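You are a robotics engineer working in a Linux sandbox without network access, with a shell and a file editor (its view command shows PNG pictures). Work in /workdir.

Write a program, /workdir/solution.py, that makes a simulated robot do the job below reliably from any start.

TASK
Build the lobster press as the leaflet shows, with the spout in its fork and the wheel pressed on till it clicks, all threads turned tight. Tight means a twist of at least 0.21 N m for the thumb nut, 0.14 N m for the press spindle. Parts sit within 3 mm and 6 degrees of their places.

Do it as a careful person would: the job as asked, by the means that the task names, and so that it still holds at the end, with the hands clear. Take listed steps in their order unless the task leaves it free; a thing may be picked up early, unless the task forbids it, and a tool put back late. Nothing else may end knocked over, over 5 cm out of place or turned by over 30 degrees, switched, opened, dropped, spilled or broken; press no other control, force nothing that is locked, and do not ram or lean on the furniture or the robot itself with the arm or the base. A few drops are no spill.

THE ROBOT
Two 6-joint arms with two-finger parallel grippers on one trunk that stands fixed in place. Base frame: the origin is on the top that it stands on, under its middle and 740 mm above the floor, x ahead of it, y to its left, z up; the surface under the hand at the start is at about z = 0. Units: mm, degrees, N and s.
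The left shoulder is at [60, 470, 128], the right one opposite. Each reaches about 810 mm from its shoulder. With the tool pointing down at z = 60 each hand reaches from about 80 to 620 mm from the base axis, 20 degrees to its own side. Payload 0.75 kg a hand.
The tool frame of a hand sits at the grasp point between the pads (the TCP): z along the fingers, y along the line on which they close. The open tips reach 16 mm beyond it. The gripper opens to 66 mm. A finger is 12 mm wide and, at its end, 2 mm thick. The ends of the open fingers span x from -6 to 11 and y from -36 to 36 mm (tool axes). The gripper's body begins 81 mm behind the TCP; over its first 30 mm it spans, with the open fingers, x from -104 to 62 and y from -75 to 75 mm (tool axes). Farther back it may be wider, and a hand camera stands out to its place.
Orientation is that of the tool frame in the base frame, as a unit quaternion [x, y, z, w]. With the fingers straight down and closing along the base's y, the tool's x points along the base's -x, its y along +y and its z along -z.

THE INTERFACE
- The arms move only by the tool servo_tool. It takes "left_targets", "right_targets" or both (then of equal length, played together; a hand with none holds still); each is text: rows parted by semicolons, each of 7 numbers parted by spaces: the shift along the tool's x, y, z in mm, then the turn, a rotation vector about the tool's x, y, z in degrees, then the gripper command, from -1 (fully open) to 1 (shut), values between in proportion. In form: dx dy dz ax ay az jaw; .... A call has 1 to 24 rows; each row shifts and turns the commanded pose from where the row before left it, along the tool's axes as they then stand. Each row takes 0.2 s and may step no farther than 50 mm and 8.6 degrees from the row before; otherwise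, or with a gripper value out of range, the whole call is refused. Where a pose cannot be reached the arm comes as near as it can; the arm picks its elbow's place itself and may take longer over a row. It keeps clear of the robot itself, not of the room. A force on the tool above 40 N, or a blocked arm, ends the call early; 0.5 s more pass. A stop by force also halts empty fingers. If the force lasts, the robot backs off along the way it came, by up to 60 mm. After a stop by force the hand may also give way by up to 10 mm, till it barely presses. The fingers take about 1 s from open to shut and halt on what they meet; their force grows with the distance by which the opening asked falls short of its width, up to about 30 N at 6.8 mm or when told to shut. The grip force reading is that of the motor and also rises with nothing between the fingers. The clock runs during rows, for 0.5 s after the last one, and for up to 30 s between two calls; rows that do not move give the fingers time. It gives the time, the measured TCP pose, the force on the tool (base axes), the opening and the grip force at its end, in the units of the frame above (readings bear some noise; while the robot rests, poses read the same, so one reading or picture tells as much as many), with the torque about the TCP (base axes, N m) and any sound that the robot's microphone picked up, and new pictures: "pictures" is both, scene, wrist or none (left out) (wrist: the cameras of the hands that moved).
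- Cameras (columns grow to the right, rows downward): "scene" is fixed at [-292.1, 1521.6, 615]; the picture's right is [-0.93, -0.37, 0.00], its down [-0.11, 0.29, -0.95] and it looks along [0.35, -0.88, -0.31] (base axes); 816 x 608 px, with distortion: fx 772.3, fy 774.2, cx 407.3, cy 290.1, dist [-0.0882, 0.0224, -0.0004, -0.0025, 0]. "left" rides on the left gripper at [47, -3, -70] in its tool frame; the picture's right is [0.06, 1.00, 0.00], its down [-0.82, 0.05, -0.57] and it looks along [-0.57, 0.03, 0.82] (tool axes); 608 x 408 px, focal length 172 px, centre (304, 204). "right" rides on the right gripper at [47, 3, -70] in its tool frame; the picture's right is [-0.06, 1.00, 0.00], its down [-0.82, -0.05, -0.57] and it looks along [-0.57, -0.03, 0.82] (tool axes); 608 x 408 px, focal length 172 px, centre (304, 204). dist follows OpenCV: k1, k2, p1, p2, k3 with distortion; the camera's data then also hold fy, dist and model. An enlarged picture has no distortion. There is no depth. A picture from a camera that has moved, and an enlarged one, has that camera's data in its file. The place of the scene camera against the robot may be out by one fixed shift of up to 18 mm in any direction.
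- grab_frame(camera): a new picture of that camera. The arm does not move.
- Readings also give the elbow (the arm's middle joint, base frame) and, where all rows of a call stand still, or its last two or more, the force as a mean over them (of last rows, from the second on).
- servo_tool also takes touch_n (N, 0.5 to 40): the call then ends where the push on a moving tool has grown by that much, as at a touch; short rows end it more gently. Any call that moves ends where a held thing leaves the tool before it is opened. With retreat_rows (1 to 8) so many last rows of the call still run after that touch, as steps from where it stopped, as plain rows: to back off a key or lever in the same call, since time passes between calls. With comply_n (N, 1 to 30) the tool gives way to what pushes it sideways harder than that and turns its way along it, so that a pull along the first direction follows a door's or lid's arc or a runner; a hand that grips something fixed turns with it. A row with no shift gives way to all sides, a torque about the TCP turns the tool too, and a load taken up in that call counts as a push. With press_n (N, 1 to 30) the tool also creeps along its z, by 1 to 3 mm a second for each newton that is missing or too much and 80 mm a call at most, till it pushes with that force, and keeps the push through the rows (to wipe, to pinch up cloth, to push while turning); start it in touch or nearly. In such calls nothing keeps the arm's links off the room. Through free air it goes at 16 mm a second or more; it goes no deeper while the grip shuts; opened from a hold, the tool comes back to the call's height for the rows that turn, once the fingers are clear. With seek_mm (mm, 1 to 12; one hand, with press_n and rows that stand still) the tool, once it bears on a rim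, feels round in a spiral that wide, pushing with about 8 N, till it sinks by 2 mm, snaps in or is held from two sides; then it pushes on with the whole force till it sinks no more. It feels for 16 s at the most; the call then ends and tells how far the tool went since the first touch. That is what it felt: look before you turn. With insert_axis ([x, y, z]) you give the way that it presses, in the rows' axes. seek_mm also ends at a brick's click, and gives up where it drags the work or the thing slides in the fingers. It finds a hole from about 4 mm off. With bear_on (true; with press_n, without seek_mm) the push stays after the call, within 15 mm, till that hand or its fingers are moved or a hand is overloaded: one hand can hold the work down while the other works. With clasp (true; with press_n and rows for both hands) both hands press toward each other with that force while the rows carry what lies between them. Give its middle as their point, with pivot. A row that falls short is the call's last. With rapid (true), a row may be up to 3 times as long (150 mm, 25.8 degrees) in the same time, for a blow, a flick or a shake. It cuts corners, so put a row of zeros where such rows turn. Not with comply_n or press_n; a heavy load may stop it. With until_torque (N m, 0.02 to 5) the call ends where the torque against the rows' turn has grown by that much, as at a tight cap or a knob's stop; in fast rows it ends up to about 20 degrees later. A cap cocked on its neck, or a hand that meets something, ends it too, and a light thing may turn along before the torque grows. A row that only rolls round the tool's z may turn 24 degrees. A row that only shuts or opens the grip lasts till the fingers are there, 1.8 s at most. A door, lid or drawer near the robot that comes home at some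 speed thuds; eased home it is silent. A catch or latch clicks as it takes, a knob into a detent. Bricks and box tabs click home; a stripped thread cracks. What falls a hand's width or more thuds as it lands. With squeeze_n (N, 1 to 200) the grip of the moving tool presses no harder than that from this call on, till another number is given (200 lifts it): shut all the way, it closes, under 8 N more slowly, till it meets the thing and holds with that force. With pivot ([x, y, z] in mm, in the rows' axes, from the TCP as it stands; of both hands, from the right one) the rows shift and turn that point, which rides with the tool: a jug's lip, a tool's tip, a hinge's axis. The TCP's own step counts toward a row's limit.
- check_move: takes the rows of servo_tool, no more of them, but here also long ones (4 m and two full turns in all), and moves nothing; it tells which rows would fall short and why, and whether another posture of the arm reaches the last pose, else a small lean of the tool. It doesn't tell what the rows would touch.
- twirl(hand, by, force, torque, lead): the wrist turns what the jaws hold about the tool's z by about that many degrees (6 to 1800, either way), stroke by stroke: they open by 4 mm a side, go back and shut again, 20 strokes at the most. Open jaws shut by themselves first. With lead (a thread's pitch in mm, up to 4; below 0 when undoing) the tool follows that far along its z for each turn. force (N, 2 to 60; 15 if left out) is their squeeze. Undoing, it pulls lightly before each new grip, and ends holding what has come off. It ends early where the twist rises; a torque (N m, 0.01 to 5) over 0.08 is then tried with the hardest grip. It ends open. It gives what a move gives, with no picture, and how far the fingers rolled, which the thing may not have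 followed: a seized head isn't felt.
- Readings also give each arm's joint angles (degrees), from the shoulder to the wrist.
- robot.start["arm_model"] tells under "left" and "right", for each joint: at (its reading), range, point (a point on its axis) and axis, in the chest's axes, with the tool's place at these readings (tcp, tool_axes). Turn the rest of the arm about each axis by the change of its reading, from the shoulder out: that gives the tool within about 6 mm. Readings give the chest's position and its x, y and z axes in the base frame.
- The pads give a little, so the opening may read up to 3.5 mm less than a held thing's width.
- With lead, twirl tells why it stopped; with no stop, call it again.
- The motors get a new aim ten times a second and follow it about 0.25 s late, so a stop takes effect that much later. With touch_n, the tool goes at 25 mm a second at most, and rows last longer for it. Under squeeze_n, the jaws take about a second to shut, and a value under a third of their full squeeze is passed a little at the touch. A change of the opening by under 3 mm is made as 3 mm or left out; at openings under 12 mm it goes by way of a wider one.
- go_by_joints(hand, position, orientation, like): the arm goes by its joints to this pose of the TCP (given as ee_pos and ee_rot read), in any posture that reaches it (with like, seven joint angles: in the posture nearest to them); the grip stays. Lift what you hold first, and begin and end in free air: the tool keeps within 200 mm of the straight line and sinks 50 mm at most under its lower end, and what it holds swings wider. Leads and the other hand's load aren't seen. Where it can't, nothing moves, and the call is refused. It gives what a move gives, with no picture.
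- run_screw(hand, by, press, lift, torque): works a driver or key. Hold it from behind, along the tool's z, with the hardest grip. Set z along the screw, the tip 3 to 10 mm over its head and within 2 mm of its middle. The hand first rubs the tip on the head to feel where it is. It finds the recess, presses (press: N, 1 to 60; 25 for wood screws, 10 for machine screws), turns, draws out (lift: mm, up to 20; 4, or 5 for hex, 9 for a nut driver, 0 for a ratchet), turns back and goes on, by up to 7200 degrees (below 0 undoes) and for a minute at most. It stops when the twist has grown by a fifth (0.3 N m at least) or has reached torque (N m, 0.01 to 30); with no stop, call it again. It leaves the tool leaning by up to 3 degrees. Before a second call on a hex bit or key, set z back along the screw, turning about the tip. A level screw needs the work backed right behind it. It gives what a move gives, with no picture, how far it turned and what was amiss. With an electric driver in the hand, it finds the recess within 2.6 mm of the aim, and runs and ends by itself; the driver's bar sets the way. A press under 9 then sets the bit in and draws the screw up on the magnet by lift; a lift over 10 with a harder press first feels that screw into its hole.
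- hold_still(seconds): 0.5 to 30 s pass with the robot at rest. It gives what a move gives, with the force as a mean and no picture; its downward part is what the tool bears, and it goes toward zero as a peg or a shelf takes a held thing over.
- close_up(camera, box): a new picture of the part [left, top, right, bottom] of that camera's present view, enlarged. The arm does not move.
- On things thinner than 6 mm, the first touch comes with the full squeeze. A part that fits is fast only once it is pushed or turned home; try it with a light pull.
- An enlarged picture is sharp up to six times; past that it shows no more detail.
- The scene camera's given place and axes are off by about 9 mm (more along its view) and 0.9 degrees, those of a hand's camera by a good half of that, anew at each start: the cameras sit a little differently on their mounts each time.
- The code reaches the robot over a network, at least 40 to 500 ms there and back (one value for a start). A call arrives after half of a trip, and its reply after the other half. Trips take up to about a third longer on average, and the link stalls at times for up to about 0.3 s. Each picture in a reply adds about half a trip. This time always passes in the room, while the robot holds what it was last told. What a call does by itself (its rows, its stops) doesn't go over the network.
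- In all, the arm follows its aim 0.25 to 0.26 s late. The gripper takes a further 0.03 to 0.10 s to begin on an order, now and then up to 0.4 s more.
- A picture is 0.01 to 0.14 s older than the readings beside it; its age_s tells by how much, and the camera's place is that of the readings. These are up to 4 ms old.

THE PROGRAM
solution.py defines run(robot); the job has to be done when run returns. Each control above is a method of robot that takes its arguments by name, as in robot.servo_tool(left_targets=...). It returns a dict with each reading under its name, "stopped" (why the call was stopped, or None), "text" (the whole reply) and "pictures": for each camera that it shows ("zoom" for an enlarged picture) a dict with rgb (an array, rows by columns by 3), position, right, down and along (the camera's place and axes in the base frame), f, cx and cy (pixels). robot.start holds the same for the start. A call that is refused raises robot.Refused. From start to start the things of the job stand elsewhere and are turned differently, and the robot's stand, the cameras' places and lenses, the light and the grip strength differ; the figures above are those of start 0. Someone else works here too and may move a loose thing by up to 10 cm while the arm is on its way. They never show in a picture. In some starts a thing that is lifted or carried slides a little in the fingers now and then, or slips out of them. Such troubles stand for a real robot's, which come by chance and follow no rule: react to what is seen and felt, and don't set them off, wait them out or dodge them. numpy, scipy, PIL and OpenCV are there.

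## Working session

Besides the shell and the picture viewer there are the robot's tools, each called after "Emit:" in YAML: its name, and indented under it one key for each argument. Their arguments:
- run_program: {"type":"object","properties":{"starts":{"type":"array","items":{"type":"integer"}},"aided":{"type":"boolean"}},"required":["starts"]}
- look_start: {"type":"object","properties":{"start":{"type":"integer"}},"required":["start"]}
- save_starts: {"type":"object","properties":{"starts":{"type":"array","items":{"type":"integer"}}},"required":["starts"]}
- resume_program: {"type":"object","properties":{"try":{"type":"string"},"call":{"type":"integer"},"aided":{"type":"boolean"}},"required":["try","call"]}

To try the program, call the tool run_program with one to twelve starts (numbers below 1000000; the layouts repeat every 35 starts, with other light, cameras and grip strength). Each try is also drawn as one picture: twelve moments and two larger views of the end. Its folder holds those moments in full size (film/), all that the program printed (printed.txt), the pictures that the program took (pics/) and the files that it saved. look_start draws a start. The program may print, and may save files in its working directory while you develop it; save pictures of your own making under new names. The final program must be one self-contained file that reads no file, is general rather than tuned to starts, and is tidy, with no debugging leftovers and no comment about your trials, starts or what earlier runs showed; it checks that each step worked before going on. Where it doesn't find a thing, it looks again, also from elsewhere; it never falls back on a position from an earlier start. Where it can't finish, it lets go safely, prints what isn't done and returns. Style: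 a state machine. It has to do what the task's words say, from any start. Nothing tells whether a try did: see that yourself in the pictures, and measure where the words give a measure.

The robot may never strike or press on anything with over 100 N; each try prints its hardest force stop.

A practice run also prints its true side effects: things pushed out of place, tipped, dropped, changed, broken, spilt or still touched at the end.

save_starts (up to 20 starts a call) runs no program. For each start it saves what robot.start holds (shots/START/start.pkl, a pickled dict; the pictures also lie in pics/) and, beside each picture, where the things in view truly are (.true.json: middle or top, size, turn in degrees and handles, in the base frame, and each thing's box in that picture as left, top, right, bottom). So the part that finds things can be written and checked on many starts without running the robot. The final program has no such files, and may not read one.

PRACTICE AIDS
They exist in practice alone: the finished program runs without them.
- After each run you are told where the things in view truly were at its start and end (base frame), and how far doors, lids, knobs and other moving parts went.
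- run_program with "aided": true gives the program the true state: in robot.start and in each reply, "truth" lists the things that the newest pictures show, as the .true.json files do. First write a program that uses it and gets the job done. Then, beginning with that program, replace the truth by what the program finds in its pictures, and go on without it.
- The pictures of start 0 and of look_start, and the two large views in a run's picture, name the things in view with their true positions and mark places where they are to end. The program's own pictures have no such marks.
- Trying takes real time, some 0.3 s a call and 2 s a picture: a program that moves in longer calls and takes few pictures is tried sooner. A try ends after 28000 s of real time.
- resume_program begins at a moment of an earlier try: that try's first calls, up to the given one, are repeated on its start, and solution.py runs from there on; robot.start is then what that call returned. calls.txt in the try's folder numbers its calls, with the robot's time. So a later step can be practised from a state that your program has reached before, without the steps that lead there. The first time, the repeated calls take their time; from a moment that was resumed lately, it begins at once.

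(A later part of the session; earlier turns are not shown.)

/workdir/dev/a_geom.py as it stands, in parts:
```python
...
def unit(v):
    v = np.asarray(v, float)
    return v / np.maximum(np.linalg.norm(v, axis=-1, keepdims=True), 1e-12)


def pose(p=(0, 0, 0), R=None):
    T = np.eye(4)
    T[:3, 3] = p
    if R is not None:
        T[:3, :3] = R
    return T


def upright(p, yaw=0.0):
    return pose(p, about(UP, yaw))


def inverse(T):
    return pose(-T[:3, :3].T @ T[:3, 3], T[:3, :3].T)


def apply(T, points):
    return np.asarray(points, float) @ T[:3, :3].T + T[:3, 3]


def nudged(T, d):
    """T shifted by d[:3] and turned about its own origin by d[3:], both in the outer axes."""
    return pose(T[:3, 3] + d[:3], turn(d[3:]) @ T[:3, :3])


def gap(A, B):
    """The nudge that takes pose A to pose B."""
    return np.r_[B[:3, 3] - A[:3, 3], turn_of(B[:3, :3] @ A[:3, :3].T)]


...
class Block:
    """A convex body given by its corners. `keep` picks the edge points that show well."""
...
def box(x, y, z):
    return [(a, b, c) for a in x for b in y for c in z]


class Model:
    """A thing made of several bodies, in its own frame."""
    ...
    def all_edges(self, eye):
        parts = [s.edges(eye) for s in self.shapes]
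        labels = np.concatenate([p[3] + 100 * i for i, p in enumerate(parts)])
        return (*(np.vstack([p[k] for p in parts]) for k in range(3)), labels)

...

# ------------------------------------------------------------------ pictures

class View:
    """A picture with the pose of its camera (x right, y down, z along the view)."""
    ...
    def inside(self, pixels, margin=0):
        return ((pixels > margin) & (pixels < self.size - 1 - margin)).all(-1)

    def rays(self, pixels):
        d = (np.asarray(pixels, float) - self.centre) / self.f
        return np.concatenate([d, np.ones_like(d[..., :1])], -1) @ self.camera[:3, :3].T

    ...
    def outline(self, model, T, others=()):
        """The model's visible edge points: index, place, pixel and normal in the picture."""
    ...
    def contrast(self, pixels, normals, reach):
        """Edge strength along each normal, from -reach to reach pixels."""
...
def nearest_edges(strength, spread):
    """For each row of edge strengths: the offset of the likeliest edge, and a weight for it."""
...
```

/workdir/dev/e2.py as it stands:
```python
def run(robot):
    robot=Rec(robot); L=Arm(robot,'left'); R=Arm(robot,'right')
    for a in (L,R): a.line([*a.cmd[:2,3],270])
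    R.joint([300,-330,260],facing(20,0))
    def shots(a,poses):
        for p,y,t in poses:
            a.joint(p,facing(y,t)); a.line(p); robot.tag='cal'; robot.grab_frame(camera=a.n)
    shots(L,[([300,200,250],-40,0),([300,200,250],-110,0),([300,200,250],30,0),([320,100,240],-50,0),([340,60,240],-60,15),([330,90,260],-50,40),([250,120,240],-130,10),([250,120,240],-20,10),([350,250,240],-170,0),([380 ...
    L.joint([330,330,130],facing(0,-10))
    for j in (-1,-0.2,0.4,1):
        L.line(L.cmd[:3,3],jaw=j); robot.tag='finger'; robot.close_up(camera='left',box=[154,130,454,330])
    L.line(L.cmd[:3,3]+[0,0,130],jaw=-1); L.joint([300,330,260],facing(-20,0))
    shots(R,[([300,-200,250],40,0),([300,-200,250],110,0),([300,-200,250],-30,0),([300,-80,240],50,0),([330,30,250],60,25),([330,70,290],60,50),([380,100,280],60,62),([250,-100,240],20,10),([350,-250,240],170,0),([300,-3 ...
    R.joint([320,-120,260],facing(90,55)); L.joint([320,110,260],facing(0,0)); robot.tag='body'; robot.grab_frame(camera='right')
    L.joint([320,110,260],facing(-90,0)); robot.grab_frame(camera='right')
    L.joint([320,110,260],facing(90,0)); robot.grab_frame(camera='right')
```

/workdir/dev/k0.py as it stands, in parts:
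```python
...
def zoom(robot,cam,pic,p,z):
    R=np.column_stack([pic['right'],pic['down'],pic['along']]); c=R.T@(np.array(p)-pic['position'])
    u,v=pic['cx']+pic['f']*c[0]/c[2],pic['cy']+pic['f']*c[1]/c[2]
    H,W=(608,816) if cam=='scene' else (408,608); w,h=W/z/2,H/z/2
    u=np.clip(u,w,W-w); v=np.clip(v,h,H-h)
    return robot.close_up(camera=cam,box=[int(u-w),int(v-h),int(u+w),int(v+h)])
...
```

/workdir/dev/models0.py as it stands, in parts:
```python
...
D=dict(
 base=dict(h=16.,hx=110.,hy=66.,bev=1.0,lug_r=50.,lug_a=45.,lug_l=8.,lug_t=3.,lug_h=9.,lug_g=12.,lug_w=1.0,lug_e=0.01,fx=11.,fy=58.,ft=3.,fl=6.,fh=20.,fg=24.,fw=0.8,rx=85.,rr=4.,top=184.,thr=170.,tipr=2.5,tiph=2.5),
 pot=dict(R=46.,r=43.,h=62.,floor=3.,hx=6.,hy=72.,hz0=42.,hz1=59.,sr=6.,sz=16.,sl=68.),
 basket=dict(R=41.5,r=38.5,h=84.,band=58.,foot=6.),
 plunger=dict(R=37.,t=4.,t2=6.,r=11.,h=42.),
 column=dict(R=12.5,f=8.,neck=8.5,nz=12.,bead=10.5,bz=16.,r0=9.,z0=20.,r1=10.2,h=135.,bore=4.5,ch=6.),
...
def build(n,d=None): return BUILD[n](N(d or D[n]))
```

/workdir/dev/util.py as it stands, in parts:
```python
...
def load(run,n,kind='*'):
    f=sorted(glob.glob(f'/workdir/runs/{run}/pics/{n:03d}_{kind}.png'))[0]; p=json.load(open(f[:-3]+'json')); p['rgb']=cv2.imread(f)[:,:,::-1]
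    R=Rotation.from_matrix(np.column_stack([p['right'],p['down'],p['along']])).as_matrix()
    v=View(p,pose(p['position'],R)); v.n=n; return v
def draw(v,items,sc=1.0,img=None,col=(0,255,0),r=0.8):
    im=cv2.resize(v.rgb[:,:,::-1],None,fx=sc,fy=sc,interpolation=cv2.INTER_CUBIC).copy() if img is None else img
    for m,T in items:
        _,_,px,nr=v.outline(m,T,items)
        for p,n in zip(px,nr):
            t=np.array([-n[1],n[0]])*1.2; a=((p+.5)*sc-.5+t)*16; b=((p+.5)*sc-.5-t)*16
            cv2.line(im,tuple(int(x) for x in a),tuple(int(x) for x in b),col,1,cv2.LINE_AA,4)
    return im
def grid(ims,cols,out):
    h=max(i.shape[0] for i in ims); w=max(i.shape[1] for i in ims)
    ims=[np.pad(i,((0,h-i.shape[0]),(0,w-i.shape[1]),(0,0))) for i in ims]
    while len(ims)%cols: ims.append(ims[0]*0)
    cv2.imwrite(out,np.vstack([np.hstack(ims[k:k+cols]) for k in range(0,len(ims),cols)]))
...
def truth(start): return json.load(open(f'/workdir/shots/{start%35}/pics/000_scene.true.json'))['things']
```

View /workdir/v/a.png

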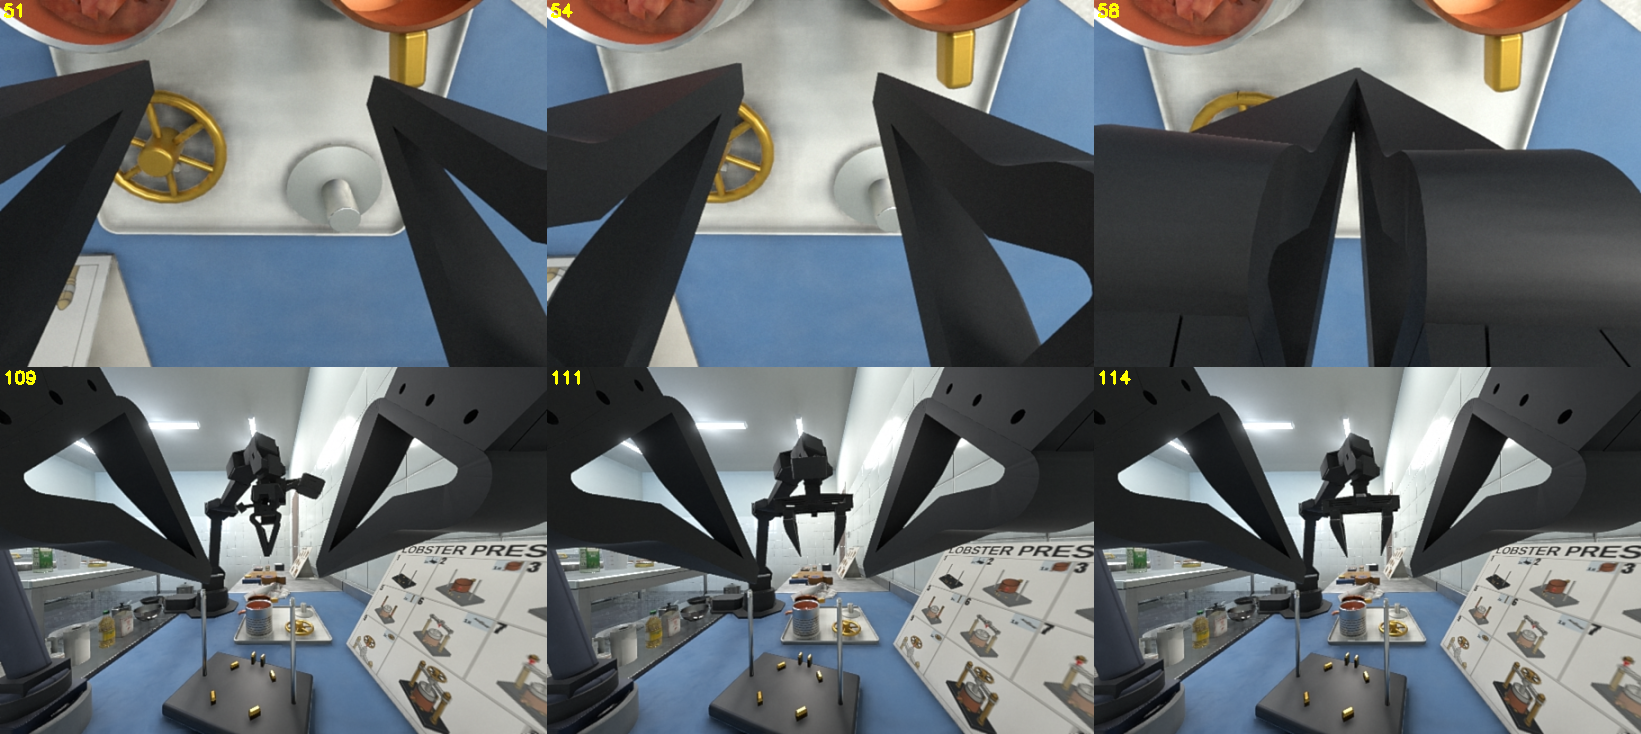

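```bash
cd /workdir; cat > /tmp/a.py <<'E'
import sys; sys.path.insert(0,'/workdir/dev')
from util import *
ims=[]
for n in (109,111,114):
    v=load('007_start0',n); im=(255*(v.rgb[::-1,::-1,::-1]/255.)**0.55).astype(np.uint8)
    ims.append(cv2.resize(im[65:225,250:380],None,fx=4,fy=4,interpolation=cv2.INTER_CUBIC))
v=load('007_start0',7); im=(255*(v.rgb[:,:,::-1]/255.)**0.5).astype(np.uint8)
a=np.hstack(ims); b=cv2.resize(im[140:],None,fx=2.5,fy=2.5,interpolation=cv2.INTER_CUBIC)
grid([a,b],1,'v/a.png')
E
python3 /tmp/a.py
```

```text
(no output)
```

View /workdir/v/a.png

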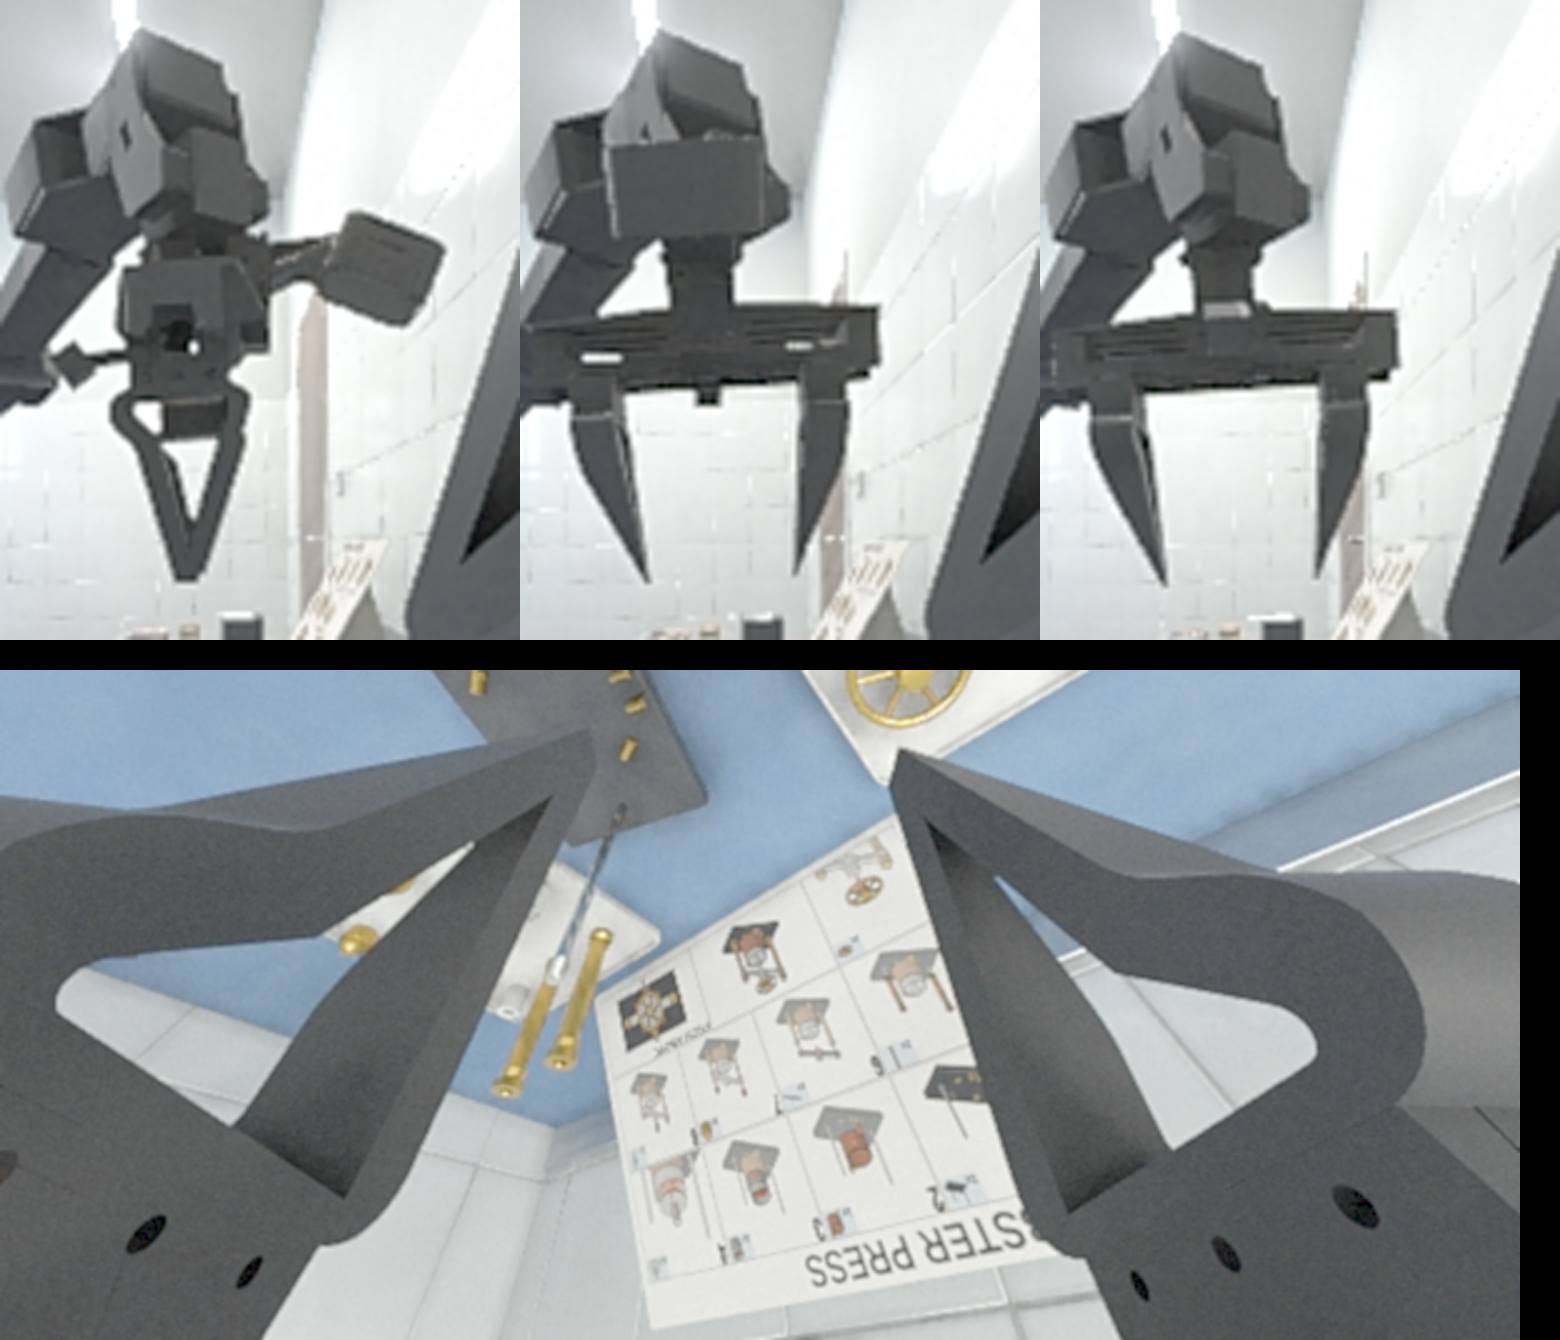

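```bash
cd /workdir; cat >> dev/a_geom.py <<'E'


def edge_maps(view):
    """How much each pixel looks like an edge, for eight directions of its normal."""
    if not hasattr(view, "maps"):
        gx, gy = (cv2.Sobel(view.tone, cv2.CV_32F, *d, scale=0.25) for d in ((1, 0), (0, 1)))
        xx, xy, yy = ((a * b).sum(2) for a, b in ((gx, gx), (gx, gy), (gy, gy)))
        size = np.maximum(np.sqrt(xx + yy) - 0.02, 0)
        size, twice = size / (size + 0.06), np.arctan2(2 * xy, xx - yy)
        maps = [size * np.maximum(np.cos(twice - k * np.pi / 4), 0) ** 2 for k in range(8)]
        view.maps = {0: maps}
    return view.maps


def spread_maps(view, radius):
    maps = edge_maps(view)
    if radius not in maps:
        disc = cv2.getStructuringElement(cv2.MORPH_ELLIPSE, (2 * radius + 1,) * 2)
        wide = [cv2.GaussianBlur(cv2.dilate(m, disc), (0, 0), 0.3 + 0.5 * radius) for m in maps[0]]
        clutter = cv2.blur(sum(wide) / 8, (4 * radius + 5,) * 2)
        maps[radius] = np.array([w - 0.8 * clutter for w in wide], np.float16)
    return maps[radius]


def sweep(view, model, T, shifts, step, others=(), most=160):
    """How well the model's edges match the picture at each of these shifts of T, about `step` mm apart."""
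    _, points, _, normals = view.outline(model, T, others)
    if len(points) < 12:
        return np.zeros(len(shifts))
    every = np.linspace(0, len(points) - 1, min(most, len(points))).astype(int)
    local, normals = view.local(points[every]).astype(np.float32), normals[every]
    radius = int(np.clip(round(0.5 * step * view.f / np.median(local[:, 2])), 1, 6))
    maps = spread_maps(view, radius)
    bins = np.round(np.arctan2(normals[:, 1], normals[:, 0]) * 8 / np.pi).astype(int) % 8
    c = local[None] + (shifts @ view.camera[:3, :3]).astype(np.float32)[:, None]
    p = np.rint(view.centre.astype(np.float32) + np.float32(view.f) * c[..., :2] / np.maximum(c[..., 2:], 1))
    x, y = np.clip(p[..., 0], 0, view.size[0] - 1).astype(int), np.clip(p[..., 1], 0, view.size[1] - 1).astype(int)
    return (maps[bins, y, x].astype(np.float32) * view.inside(p)).mean(1)


def lattice(reach, step, u=(1, 0, 0), v=(0, 1, 0)):
    """Shifts in a square of the plane of u and v."""
    a = np.arange(-round(reach / step), round(reach / step) + 1) * step
    return (a[:, None, None] * np.array(u, float) + a[None, :, None] * np.array(v, float)).reshape(-1, 3)


class Fit:
    """A fitted pose, the share of the model's edges found at it, and what the edges tell about it."""

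    def __init__(self, T, share, count, information):
        self.T, self.share, self.count, self.information = T, share, count, information


def belief(shift, tilt, yaw=None, height=None):
    """Information matrix of a pose known to these spreads (mm and degrees)."""
    spreads = [shift, shift, shift if height is None else height,
               *np.radians([tilt, tilt, tilt if yaw is None else yaw])]
    return np.diag(np.array(spreads) ** -2.0)


def refine(views, model, T, prior, others=(), spreads=(6, 4, 2.5, 1.5, 1.2), expected=None):
    """Pull the model's pose onto the edges in the pictures; spreads are the search widths in pixels."""
    expected = T if expected is None else expected
    share, information, count = 0.0, np.zeros((6, 6)), 0
    for spread in spreads:
        rows, misses, weights = [], [], []
        for view in views:
            _, points, pixels, normals = view.outline(model, T, others)
            if len(points) < 4:
                continue
            miss, weight = nearest_edges(view.contrast(pixels, normals, int(2.5 * spread) + 2), spread)
            c = view.local(points)
            slope = np.c_[normals, -(normals * c[:, :2]).sum(1) / c[:, 2]] * (view.f / c[:, 2:])
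            slope = slope @ view.camera[:3, :3].T
            rows.append(np.c_[slope, np.cross(points - T[:3, 3], slope)])
            misses.append(miss)
            weights.append(weight)
        if not rows:
            return Fit(T, 0.0, 0, np.zeros((6, 6)))
        J, miss, weight = np.vstack(rows), np.concatenate(misses), np.concatenate(weights)
        d, pull, scale = np.zeros(6), gap(T, expected), 0.6 * spread
        for _ in range(6):
            w = weight / (1 + ((miss - J @ d) / scale) ** 2) ** 2 / (1.0 + 0.25 * spread ** 2)
            information = J.T @ (J * w[:, None])
            d = np.linalg.solve(information + prior, J.T @ (w * miss) + prior @ pull)
        T, count = nudged(T, d), len(miss)
        share = float(np.mean((np.abs(miss - J @ d) < 1.3) & (weight > 0.15)))
    return Fit(T, share, count, information)
E
cat > dev/dimfit.py <<'E'
from util import *
def dimfit(builder,d,free,obs,spreads=(5,3,2,1.5,1.2,1.2),sig=2.0,pri=None,verbose=True):
    """obs: list of dict(v=view,g=group key,rel=fixed pose applied after group pose, prior); poses dict g->T"""
    views,poses=obs; d=dict(d); d0=dict(d); keys=list(poses); P0={k:poses[k].copy() for k in keys}
    n=len(free)
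    for spread in spreads:
        cache={}
        def mods(o):
            k=o.get('arg')
            if k not in cache: cache[k]=[builder(d,k)]+[builder({**d,f:d[f]+1e-3},k) for f in free]
            return cache[k]
        Js=[];ms=[];ws=[];sh=[]
        for o in views:
            v=o['v']; T=poses[o['g']]; M=mods(o)
            idx,pts,px,nr=v.outline(M[0],T,o.get('others',()))
            if len(idx)<4: sh.append((0,0)); continue
            miss,w=nearest_edges(v.contrast(px,nr,int(2.5*spread)+2),spread)
            c=v.local(pts); sl=(np.c_[nr,-(nr*c[:,:2]).sum(1)/c[:,2]]*(v.f/c[:,2:]))@v.camera[:3,:3].T
            J=np.zeros((len(idx),n+6*len(keys))); k=keys.index(o['g'])
            J[:,n+6*k:n+6*k+6]=np.c_[sl,np.cross(pts-T[:3,3],sl)]
            eye=apply(inverse(T),v.eye); p0=M[0].all_edges(eye)[0]
            for i in range(n):
                p1=M[i+1].all_edges(eye)[0]
                if p1.shape==p0.shape:
                    dp=(p1-p0)[idx]/1e-3
                    if np.abs(dp).max()<200: J[:,i]=((dp@T[:3,:3].T)*sl).sum(1)
            Js.append(J);ms.append(miss);ws.append(w); sh.append((np.mean((abs(miss)<1.3)&(w>.15)),len(idx)))
        J=np.vstack(Js);m=np.concatenate(ms);wt=np.concatenate(ws)
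        H0=np.zeros((J.shape[1],)*2); pull=np.zeros(J.shape[1])
        for i,f in enumerate(free): H0[i,i]=sig**-2; pull[i]=d0[f]-d[f]
        for k,g in enumerate(keys):
            s=slice(n+6*k,n+6*k+6); H0[s,s]=(pri[g] if isinstance(pri,dict) else pri); pull[s]=gap(poses[g],P0[g])
        x=np.zeros(J.shape[1])
        for _ in range(6):
            w=wt/(1+((m-J@x)/(.6*spread))**2)**2/(1+.25*spread**2); H=J.T@(J*w[:,None])+H0; x=np.linalg.solve(H,J.T@(w*m)+H0@pull)
        for i,f in enumerate(free): d[f]+=x[i]
        for k,g in enumerate(keys): poses[g]=nudged(poses[g],x[n+6*k:n+6*k+6])
    sd=np.sqrt(np.diag(np.linalg.inv(H)))
    if verbose:
        print(' '.join(f'{f}={d[f]:.2f}({sd[i]:.2f})' for i,f in enumerate(free))); print('share',' '.join(f'{a:.2f}/{b}' for a,b in sh[:30]))
    return d,poses
E
cat > /tmp/f.py <<'E'
import sys; sys.path.insert(0,'/workdir/dev')
from dimfit import *; from models0 import N
class Wire:
    def __init__(s,segs):
        rows=[]
        for a,b,out,n in segs:
            a,b=np.array(a,float),np.array(b,float)
            rows+=[np.r_[a+(b-a)*(k+.5)/n,unit(b-a),unit(out)] for k in range(n)]
        s.r=np.array(rows)
    def edges(s,eye): return s.r[:,:3],unit(np.cross(s.r[:,:3]-eye,s.r[:,3:6])),s.r[:,6:9],np.zeros(len(s.r))
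    def hides(s,p,e): return np.zeros(len(p),bool)
    def corners(s): return s.r[:,:3]
def fingers(d,w):
    d=N(d); segs=[]
    for s in (-1,1):
        P=lambda x,y,z:(x,s*(w/2+y),z)
        segs+=[(P(d.xa,d.ya,d.zt),P(d.xb,d.ya,d.zt),(0,0,1),8),(P(d.xb,d.ya,d.zt),P(d.xc,d.yc,-40),(-1,0,0),30),(P(d.xa,d.yo,d.zt),P(d.xd,d.yd,-15),(1,0,0),20)]
    return Model(Wire(segs))
d=dict(xa=6.,xb=-6.,ya=-.5,yo=1.,zt=16.,xc=-21.,yc=3.,xd=14.5,yd=11.)
views=[];poses={}
def toolcam(p,r,h):
    T=pose(r[h+'_ee_pos'],Rotation.from_quat(r[h+'_ee_rot']).as_matrix())
    return inverse(T)@pose(p['position'],Rotation.from_matrix(np.column_stack([p['right'],p['down'],p['along']])).as_matrix())
cams={'left':[],'right':[]}
S=[pickle.load(open(f'shots/{i}/start.pkl','rb')) for i in range(35)]
for s in S:
    for h in cams: cams[h].append(toolcam(s['pictures'][h],s,h))
CAM={h:pose(np.mean([c[:3,3] for c in cams[h]],0),Rotation.from_matrix([c[:3,:3] for c in cams[h]]).mean().as_matrix()) for h in cams}
for h in CAM: print(h,CAM[h][:3,3],np.round(Rotation.from_matrix(CAM[h][:3,:3]).as_quat(),5).tolist(),np.std([c[:3,3] for c in cams[h]],0))
pickle.dump(CAM,open('dev/cam.pkl','wb'))
for i,s in enumerate(S):
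    for h in cams:
        v=View(s['pictures'][h],CAM[h]); m=fingers(d,66.); g=np.arange(-12,12.1,1.5); sh=np.array([(a,b,c) for a in g for b in g for c in g])
        T=pose(sh[sweep(v,m,np.eye(4),sh,1.5).argmax()]); del v.maps
        poses[i,h]=T; views.append(dict(v=v,g=(i,h),arg=66.))
for i in (0,3,6,9,11,16):
    log=pickle.load(open(f'runs/007_start{i}/log.pkl','rb')); ws=[log[k-1][2]['left_gripper_width'] for k in range(len(log)) if log[k][0]=='close_up']
    fs=sorted(glob.glob(f'runs/007_start{i}/pics/*zoom.png'))
    for f,w in list(zip(fs,ws))[:3]:
        v=load(f'007_start{i}',int(os.path.basename(f)[:3])); v.camera=CAM['left']; views.append(dict(v=v,g=(i,'left'),arg=w))
for it in range(2):
    d,poses=dimfit(fingers,d,list(d),(views,poses),spreads=(8,5,3,2,1.5),pri=belief(5,.5),sig=3)
    g=np.array([gap(np.eye(4),T) for T in poses.values()]); g[:,3:]*=57.3; print(g.mean(0),g.std(0),np.abs(g).max(0))
pickle.dump((d,poses),open('dev/fing.pkl','wb'))
grid([draw(o['v'],[(fingers(d,o['arg']),poses[o['g']])]) for o in [views[k] for k in (0,5,70,71,72,77)]],3,'v/a.png')
E
time python3 /tmp/f.py
```

```text
left [ 47.37  -2.88 -69.55] [-0.21955, -0.20641, 0.65354, 0.69431] [0.41 0.51 0.15]
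right [ 47.16   2.82 -69.81] [-0.20643, -0.21945, 0.69416, 0.65373] [0.39 0.37 0.3 ]
xa=5.17(0.57) xb=-4.42(0.56) ya=-0.07(0.04) yo=1.92(0.40) zt=19.77(0.59) xc=-26.35(0.60) yc=6.06(0.08) xd=12.34(0.58) yd=16.86(0.41)
share 0.99/116 1.00/116 0.98/116 1.00/116 1.00/116 0.99/116 0.98/116 0.97/116 1.00/116 1.00/116 0.99/116 1.00/116 1.00/116 1.00/116 1.00/116 0.99/116 0.94/116 0.99/116 0.97/116 1.00/116 1.00/116 1.00/116 0.97/116 0.99/116 0.99/116 0.97/116 0.88/116 0.99/116 1.00/116 1.00/116
[ 3.67 -1.15 -3.81  0.05 -0.    0.  ] [4.05 3.04 5.75 0.25 0.19 0.28] [13.32 10.22 20.49  0.71  0.46  0.7 ]
xa=5.15(0.57) xb=-4.42(0.56) ya=-0.07(0.04) yo=2.00(0.40) zt=19.78(0.59) xc=-26.36(0.60) yc=6.06(0.08) xd=12.33(0.58) yd=16.91(0.41)
share 0.99/116 1.00/116 0.98/116 1.00/116 1.00/116 0.99/116 0.98/116 0.97/116 1.00/116 1.00/116 0.99/116 1.00/116 1.00/116 1.00/116 1.00/116 0.99/116 0.94/116 0.99/116 0.97/116 1.00/116 1.00/116 1.00/116 0.97/116 1.00/116 0.99/116 0.98/116 0.89/116 0.99/116 1.00/116 1.00/116
[ 3.67 -1.15 -3.81  0.06 -0.    0.01] [4.05 3.04 5.76 0.3  0.26 0.32] [13.35 10.22 20.49  0.92  0.61  0.81]
real	0m21.181s
user	0m24.596s
sys	0m2.281s
```

View /workdir/v/a.png

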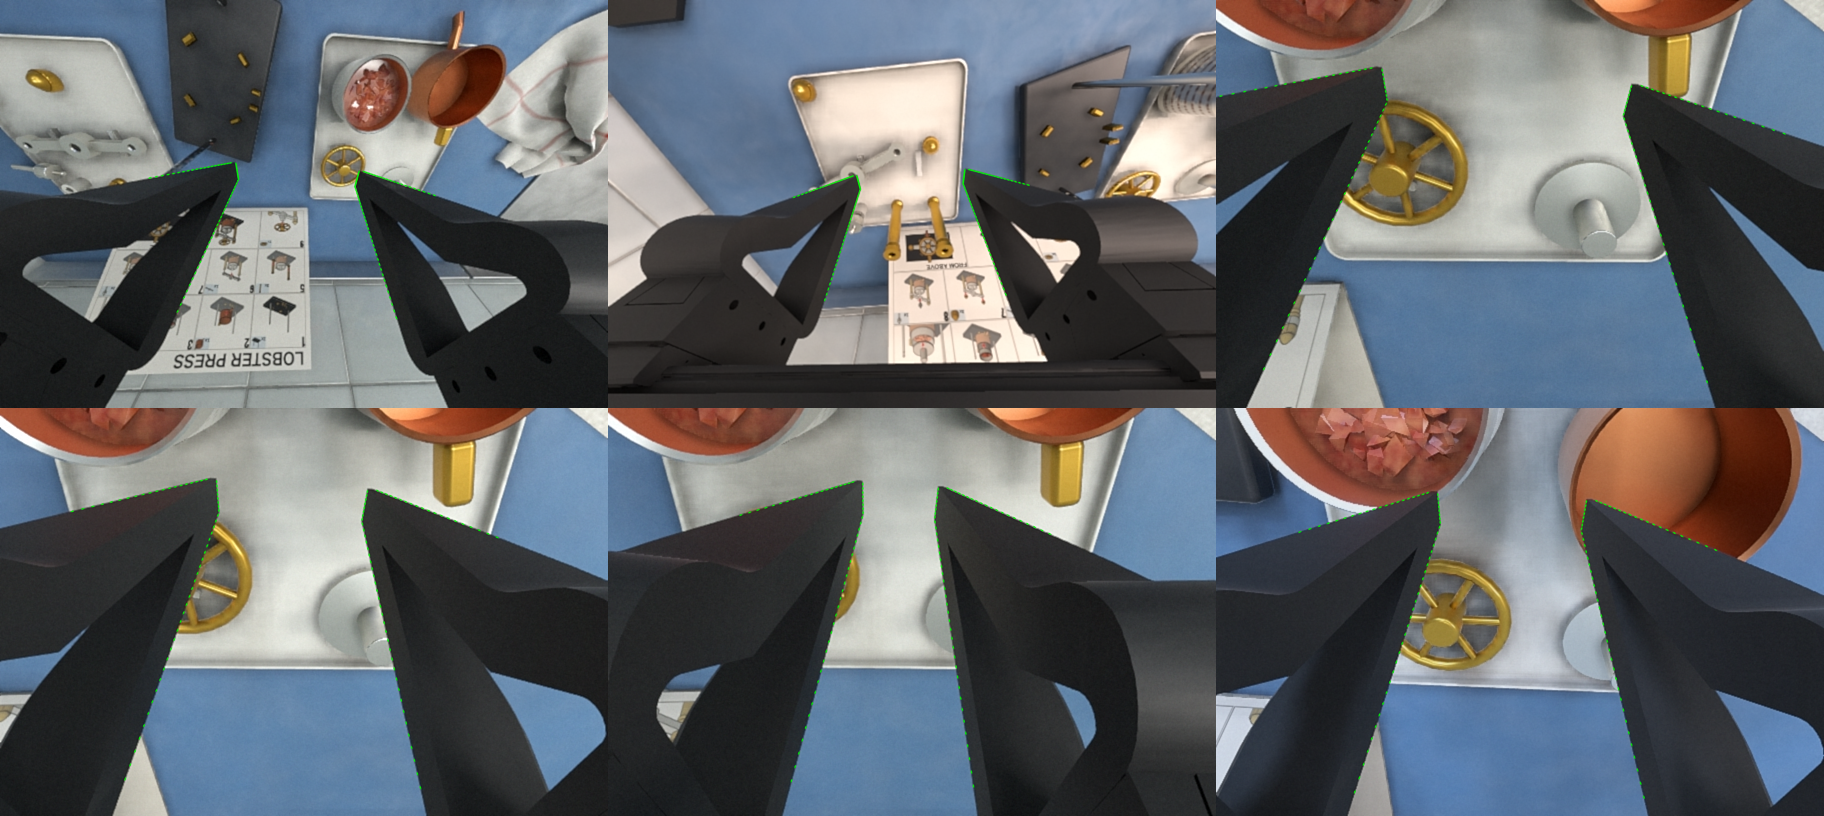

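```bash
cd /workdir; cat >> dev/models0.py <<'E'
class Wire:
    def __init__(s,segs):
        rows=[]
        for a,b,out,n in segs:
            a,b=np.array(a,float),np.array(b,float)
            rows+=[np.r_[a+(b-a)*(k+.5)/n,unit(b-a),unit(out)] for k in range(n)]
        s.r=np.array(rows)
    def edges(s,eye): return s.r[:,:3],unit(np.cross(s.r[:,:3]-eye,s.r[:,3:6])),s.r[:,6:9],np.zeros(len(s.r))
    def hides(s,p,e): return np.zeros(len(p),bool)
    def corners(s): return s.r[:,:3]
def finger_edges(w):
    segs=[]
    for s in (-1,1):
        P=lambda x,y,z:(x,s*(w/2+y),z)
        segs+=[(P(8.8,-.07,16),P(-.75,-.07,16),(0,0,1),8),(P(-.75,-.07,16),P(-22.7,6.06,-43.8),(-1,0,0),30),(P(8.8,2,16),P(16,16.9,-18.8),(1,0,0),20)]
    return Model(Wire(segs))
def finger_screen(w):
    sh=[]
    for s in (-1,1):
        P=lambda L:[(x,s*(w/2+y),z) for x,y,z in L]
        sh.append(Block(P([(9.4,-.6,16.6),(-1.4,-.6,16.6),(9.4,2.5,16.6),(-1.4,2.5,16.6),(-27,6.2,-54),(-27,26,-54),(18.5,4.5,-30),(18.5,22,-30),(18,26,-60),(18,7,-60)]),step=99))
        sh.append(Block(P([(18,4.5,-30),(18,22,-30),(31,6,-48),(31,27,-48),(32,7,-60),(32,28,-60),(22,7,-80),(22,30,-80),(-26,7,-80),(-26,30,-80),(-26,7,-55),(-26,26,-55)]),step=99))
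    sh.append(Block(box((-30,30),(-76,76),(-110,-79)),step=99))
    return Model(*sh)
E
cat >> dev/util.py <<'E'
from models0 import finger_edges, finger_screen
CAM=pickle.load(open('/workdir/dev/cam.pkl','rb'))
def mount(v,h,w=66.):
    keep=v.camera; v.camera=CAM[h]; m=finger_edges(w); g=np.arange(-18,18.1,2.); sh=np.array([(a,b,c) for a in g for b in g for c in g])
    T=pose(sh[sweep(v,m,np.eye(4),sh,2).argmax()])
    f=refine([v],m,T,belief(6,.5),expected=np.eye(4)); v.camera=keep
    return inverse(f.T)@CAM[h],f
def runviews(run):
    """hand views with nominal camera, tool reading, true mount"""
    log=pickle.load(open(f'/workdir/runs/{run}/log.pkl','rb')); M={h:mount(load(run,0,h),h)[0] for h in CAM}
    files=[os.path.basename(f) for f in sorted(glob.glob(f'/workdir/runs/{run}/pics/*.png'))]; files=[f for f in files if not f.startswith('000')]
    out=[]; last=log[0][2]; i=0
    for n,k,r in log[1:]:
        if 'left_ee_pos' in r: last=r
        if r['pictures']:
            f=files[i]; i+=1; h=k.get('camera')
            if h in CAM:
                v=load(run,int(f[:3])); v.h=h; v.tag=r['tag']; v.r=last; v.w=last[h+'_gripper_width']
                v.tool=pose(last[h+'_ee_pos'],v.camera[:3,:3]@CAM[h][:3,:3].T); v.mount=M[h]; v.camera=v.tool@M[h]; v.screens=[(finger_screen(v.w),v.tool)]; out.append(v)
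    return out
def locate(v,m,T,reach=40,prior=None,others=()):
    x,y=v.camera[:3,0],v.camera[:3,1]
    best=None
    for yaw in (-4,0,4):
        T1=nudged(T,np.r_[0,0,0,0,0,np.radians(yaw)]); sh=lattice(reach,3,x,y); s=sweep(v,m,T1,sh,3,others)
        if best is None or s.max()>best[0]: best=s.max(),nudged(T1,np.r_[sh[s.argmax()],0,0,0])
    return refine([v],m,best[1],belief(15,4) if prior is None else prior,others,spreads=(10,7,5,3,2,1.5,1.2))
E
cat > /tmp/f.py <<'E'
import sys; sys.path.insert(0,'/workdir/dev')
from dimfit import *; from models0 import *
V=[]
for run in ('006_start0','007_start0','007_start3','007_start9'):
    t=truth(int(run.split('start')[1]))[0]; B=upright((*t['centre'][:2],0),t['yaw'])
    for v in runviews(run):
        if v.tag in('base','cal') and (v.f>300 or run!='006_start0'): v.B=B; V.append(v)
d=dict(D['base'],lug_r=52.); m=build('base',d); views=[];poses={}
for i,v in enumerate(V):
    if len(v.outline(m,v.B)[0])<300: continue
    f=locate(v,m,v.B)
    if f.share>.45: poses[i]=f.T; views.append(dict(v=v,g=i))
    del v.maps
print(len(views))
free='h lug_r lug_a lug_l lug_t lug_h lug_g lug_w lug_e fx fy ft fl fh fg fw rx rr thr hx hy'.split()
for it in range(2): d,poses=dimfit(lambda d,k:build('base',d),d,[f for f in free if f!='rx'],(views,poses),pri=belief(15,4))
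grid([draw(o['v'],[(build('base',d),poses[o['g']])],2) for o in [views[k] for k in (0,2)]],1,'v/a.png')
v=V[-1]; ims=[]
for v in runviews('007_start0')[12:15]:
    v.screens=[]; yy,xx=np.mgrid[:408,:608]; pts=v.eye+v.rays(np.c_[xx.ravel(),yy.ravel()])*300
    hid=finger_screen(v.w).hides(apply(inverse(v.tool),pts),v.mount[:3,3]).reshape(408,608); im=v.rgb[:,:,::-1].copy(); im[hid,2]+=80; ims.append(im)
grid(ims,3,'v/b.png')
E
time python3 /tmp/f.py
```

```text
38
h=15.94(0.31) lug_r=51.04(0.08) lug_a=45.04(0.10) lug_l=8.52(0.12) lug_t=3.42(0.16) lug_h=10.99(0.47) lug_g=11.29(0.25) lug_w=3.62(0.08) lug_e=0.26(0.20) fx=10.60(0.06) fy=56.05(0.12) ft=2.79(0.08) fl=6.38(0.10) fh=20.71(0.44) fg=21.50(0.38) fw=2.71(0.10) rr=3.54(0.03) thr=169.86(0.23) hx=110.03(0.13) hy=65.58(0.08)
share 0.69/438 0.74/446 0.56/458 0.80/476 0.61/467 0.64/338 0.72/507 0.72/522 0.63/491 0.80/262 0.79/447 0.78/388 0.77/400 0.76/483 0.78/379 0.73/441 0.77/440 0.75/520 0.70/337 0.77/396 0.76/452 0.78/366 0.53/337 0.70/484 0.72/377 0.45/400 0.77/407 0.76/366 0.74/423 0.73/495
h=15.99(0.31) lug_r=51.02(0.07) lug_a=44.99(0.13) lug_l=8.48(0.12) lug_t=3.66(0.07) lug_h=11.24(0.25) lug_g=11.19(0.26) lug_w=3.69(0.08) lug_e=0.26(2.00) fx=10.61(0.06) fy=56.01(0.11) ft=2.84(0.09) fl=6.26(0.09) fh=20.82(0.35) fg=20.93(0.38) fw=2.90(0.09) rr=3.50(0.03) thr=169.80(0.23) hx=110.04(0.13) hy=65.55(0.09)
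share 0.76/412 0.78/429 0.67/435 0.85/452 0.83/470 0.71/330 0.73/481 0.78/499 0.66/473 0.84/245 0.83/426 0.86/363 0.78/384 0.82/458 0.84/374 0.75/437 0.82/413 0.78/497 0.70/328 0.81/381 0.80/422 0.82/341 0.57/327 0.76/468 0.77/364 0.54/396 0.81/396 0.80/353 0.77/404 0.75/475
real	0m32.864s
user	0m37.609s
sys	0m1.026s
```

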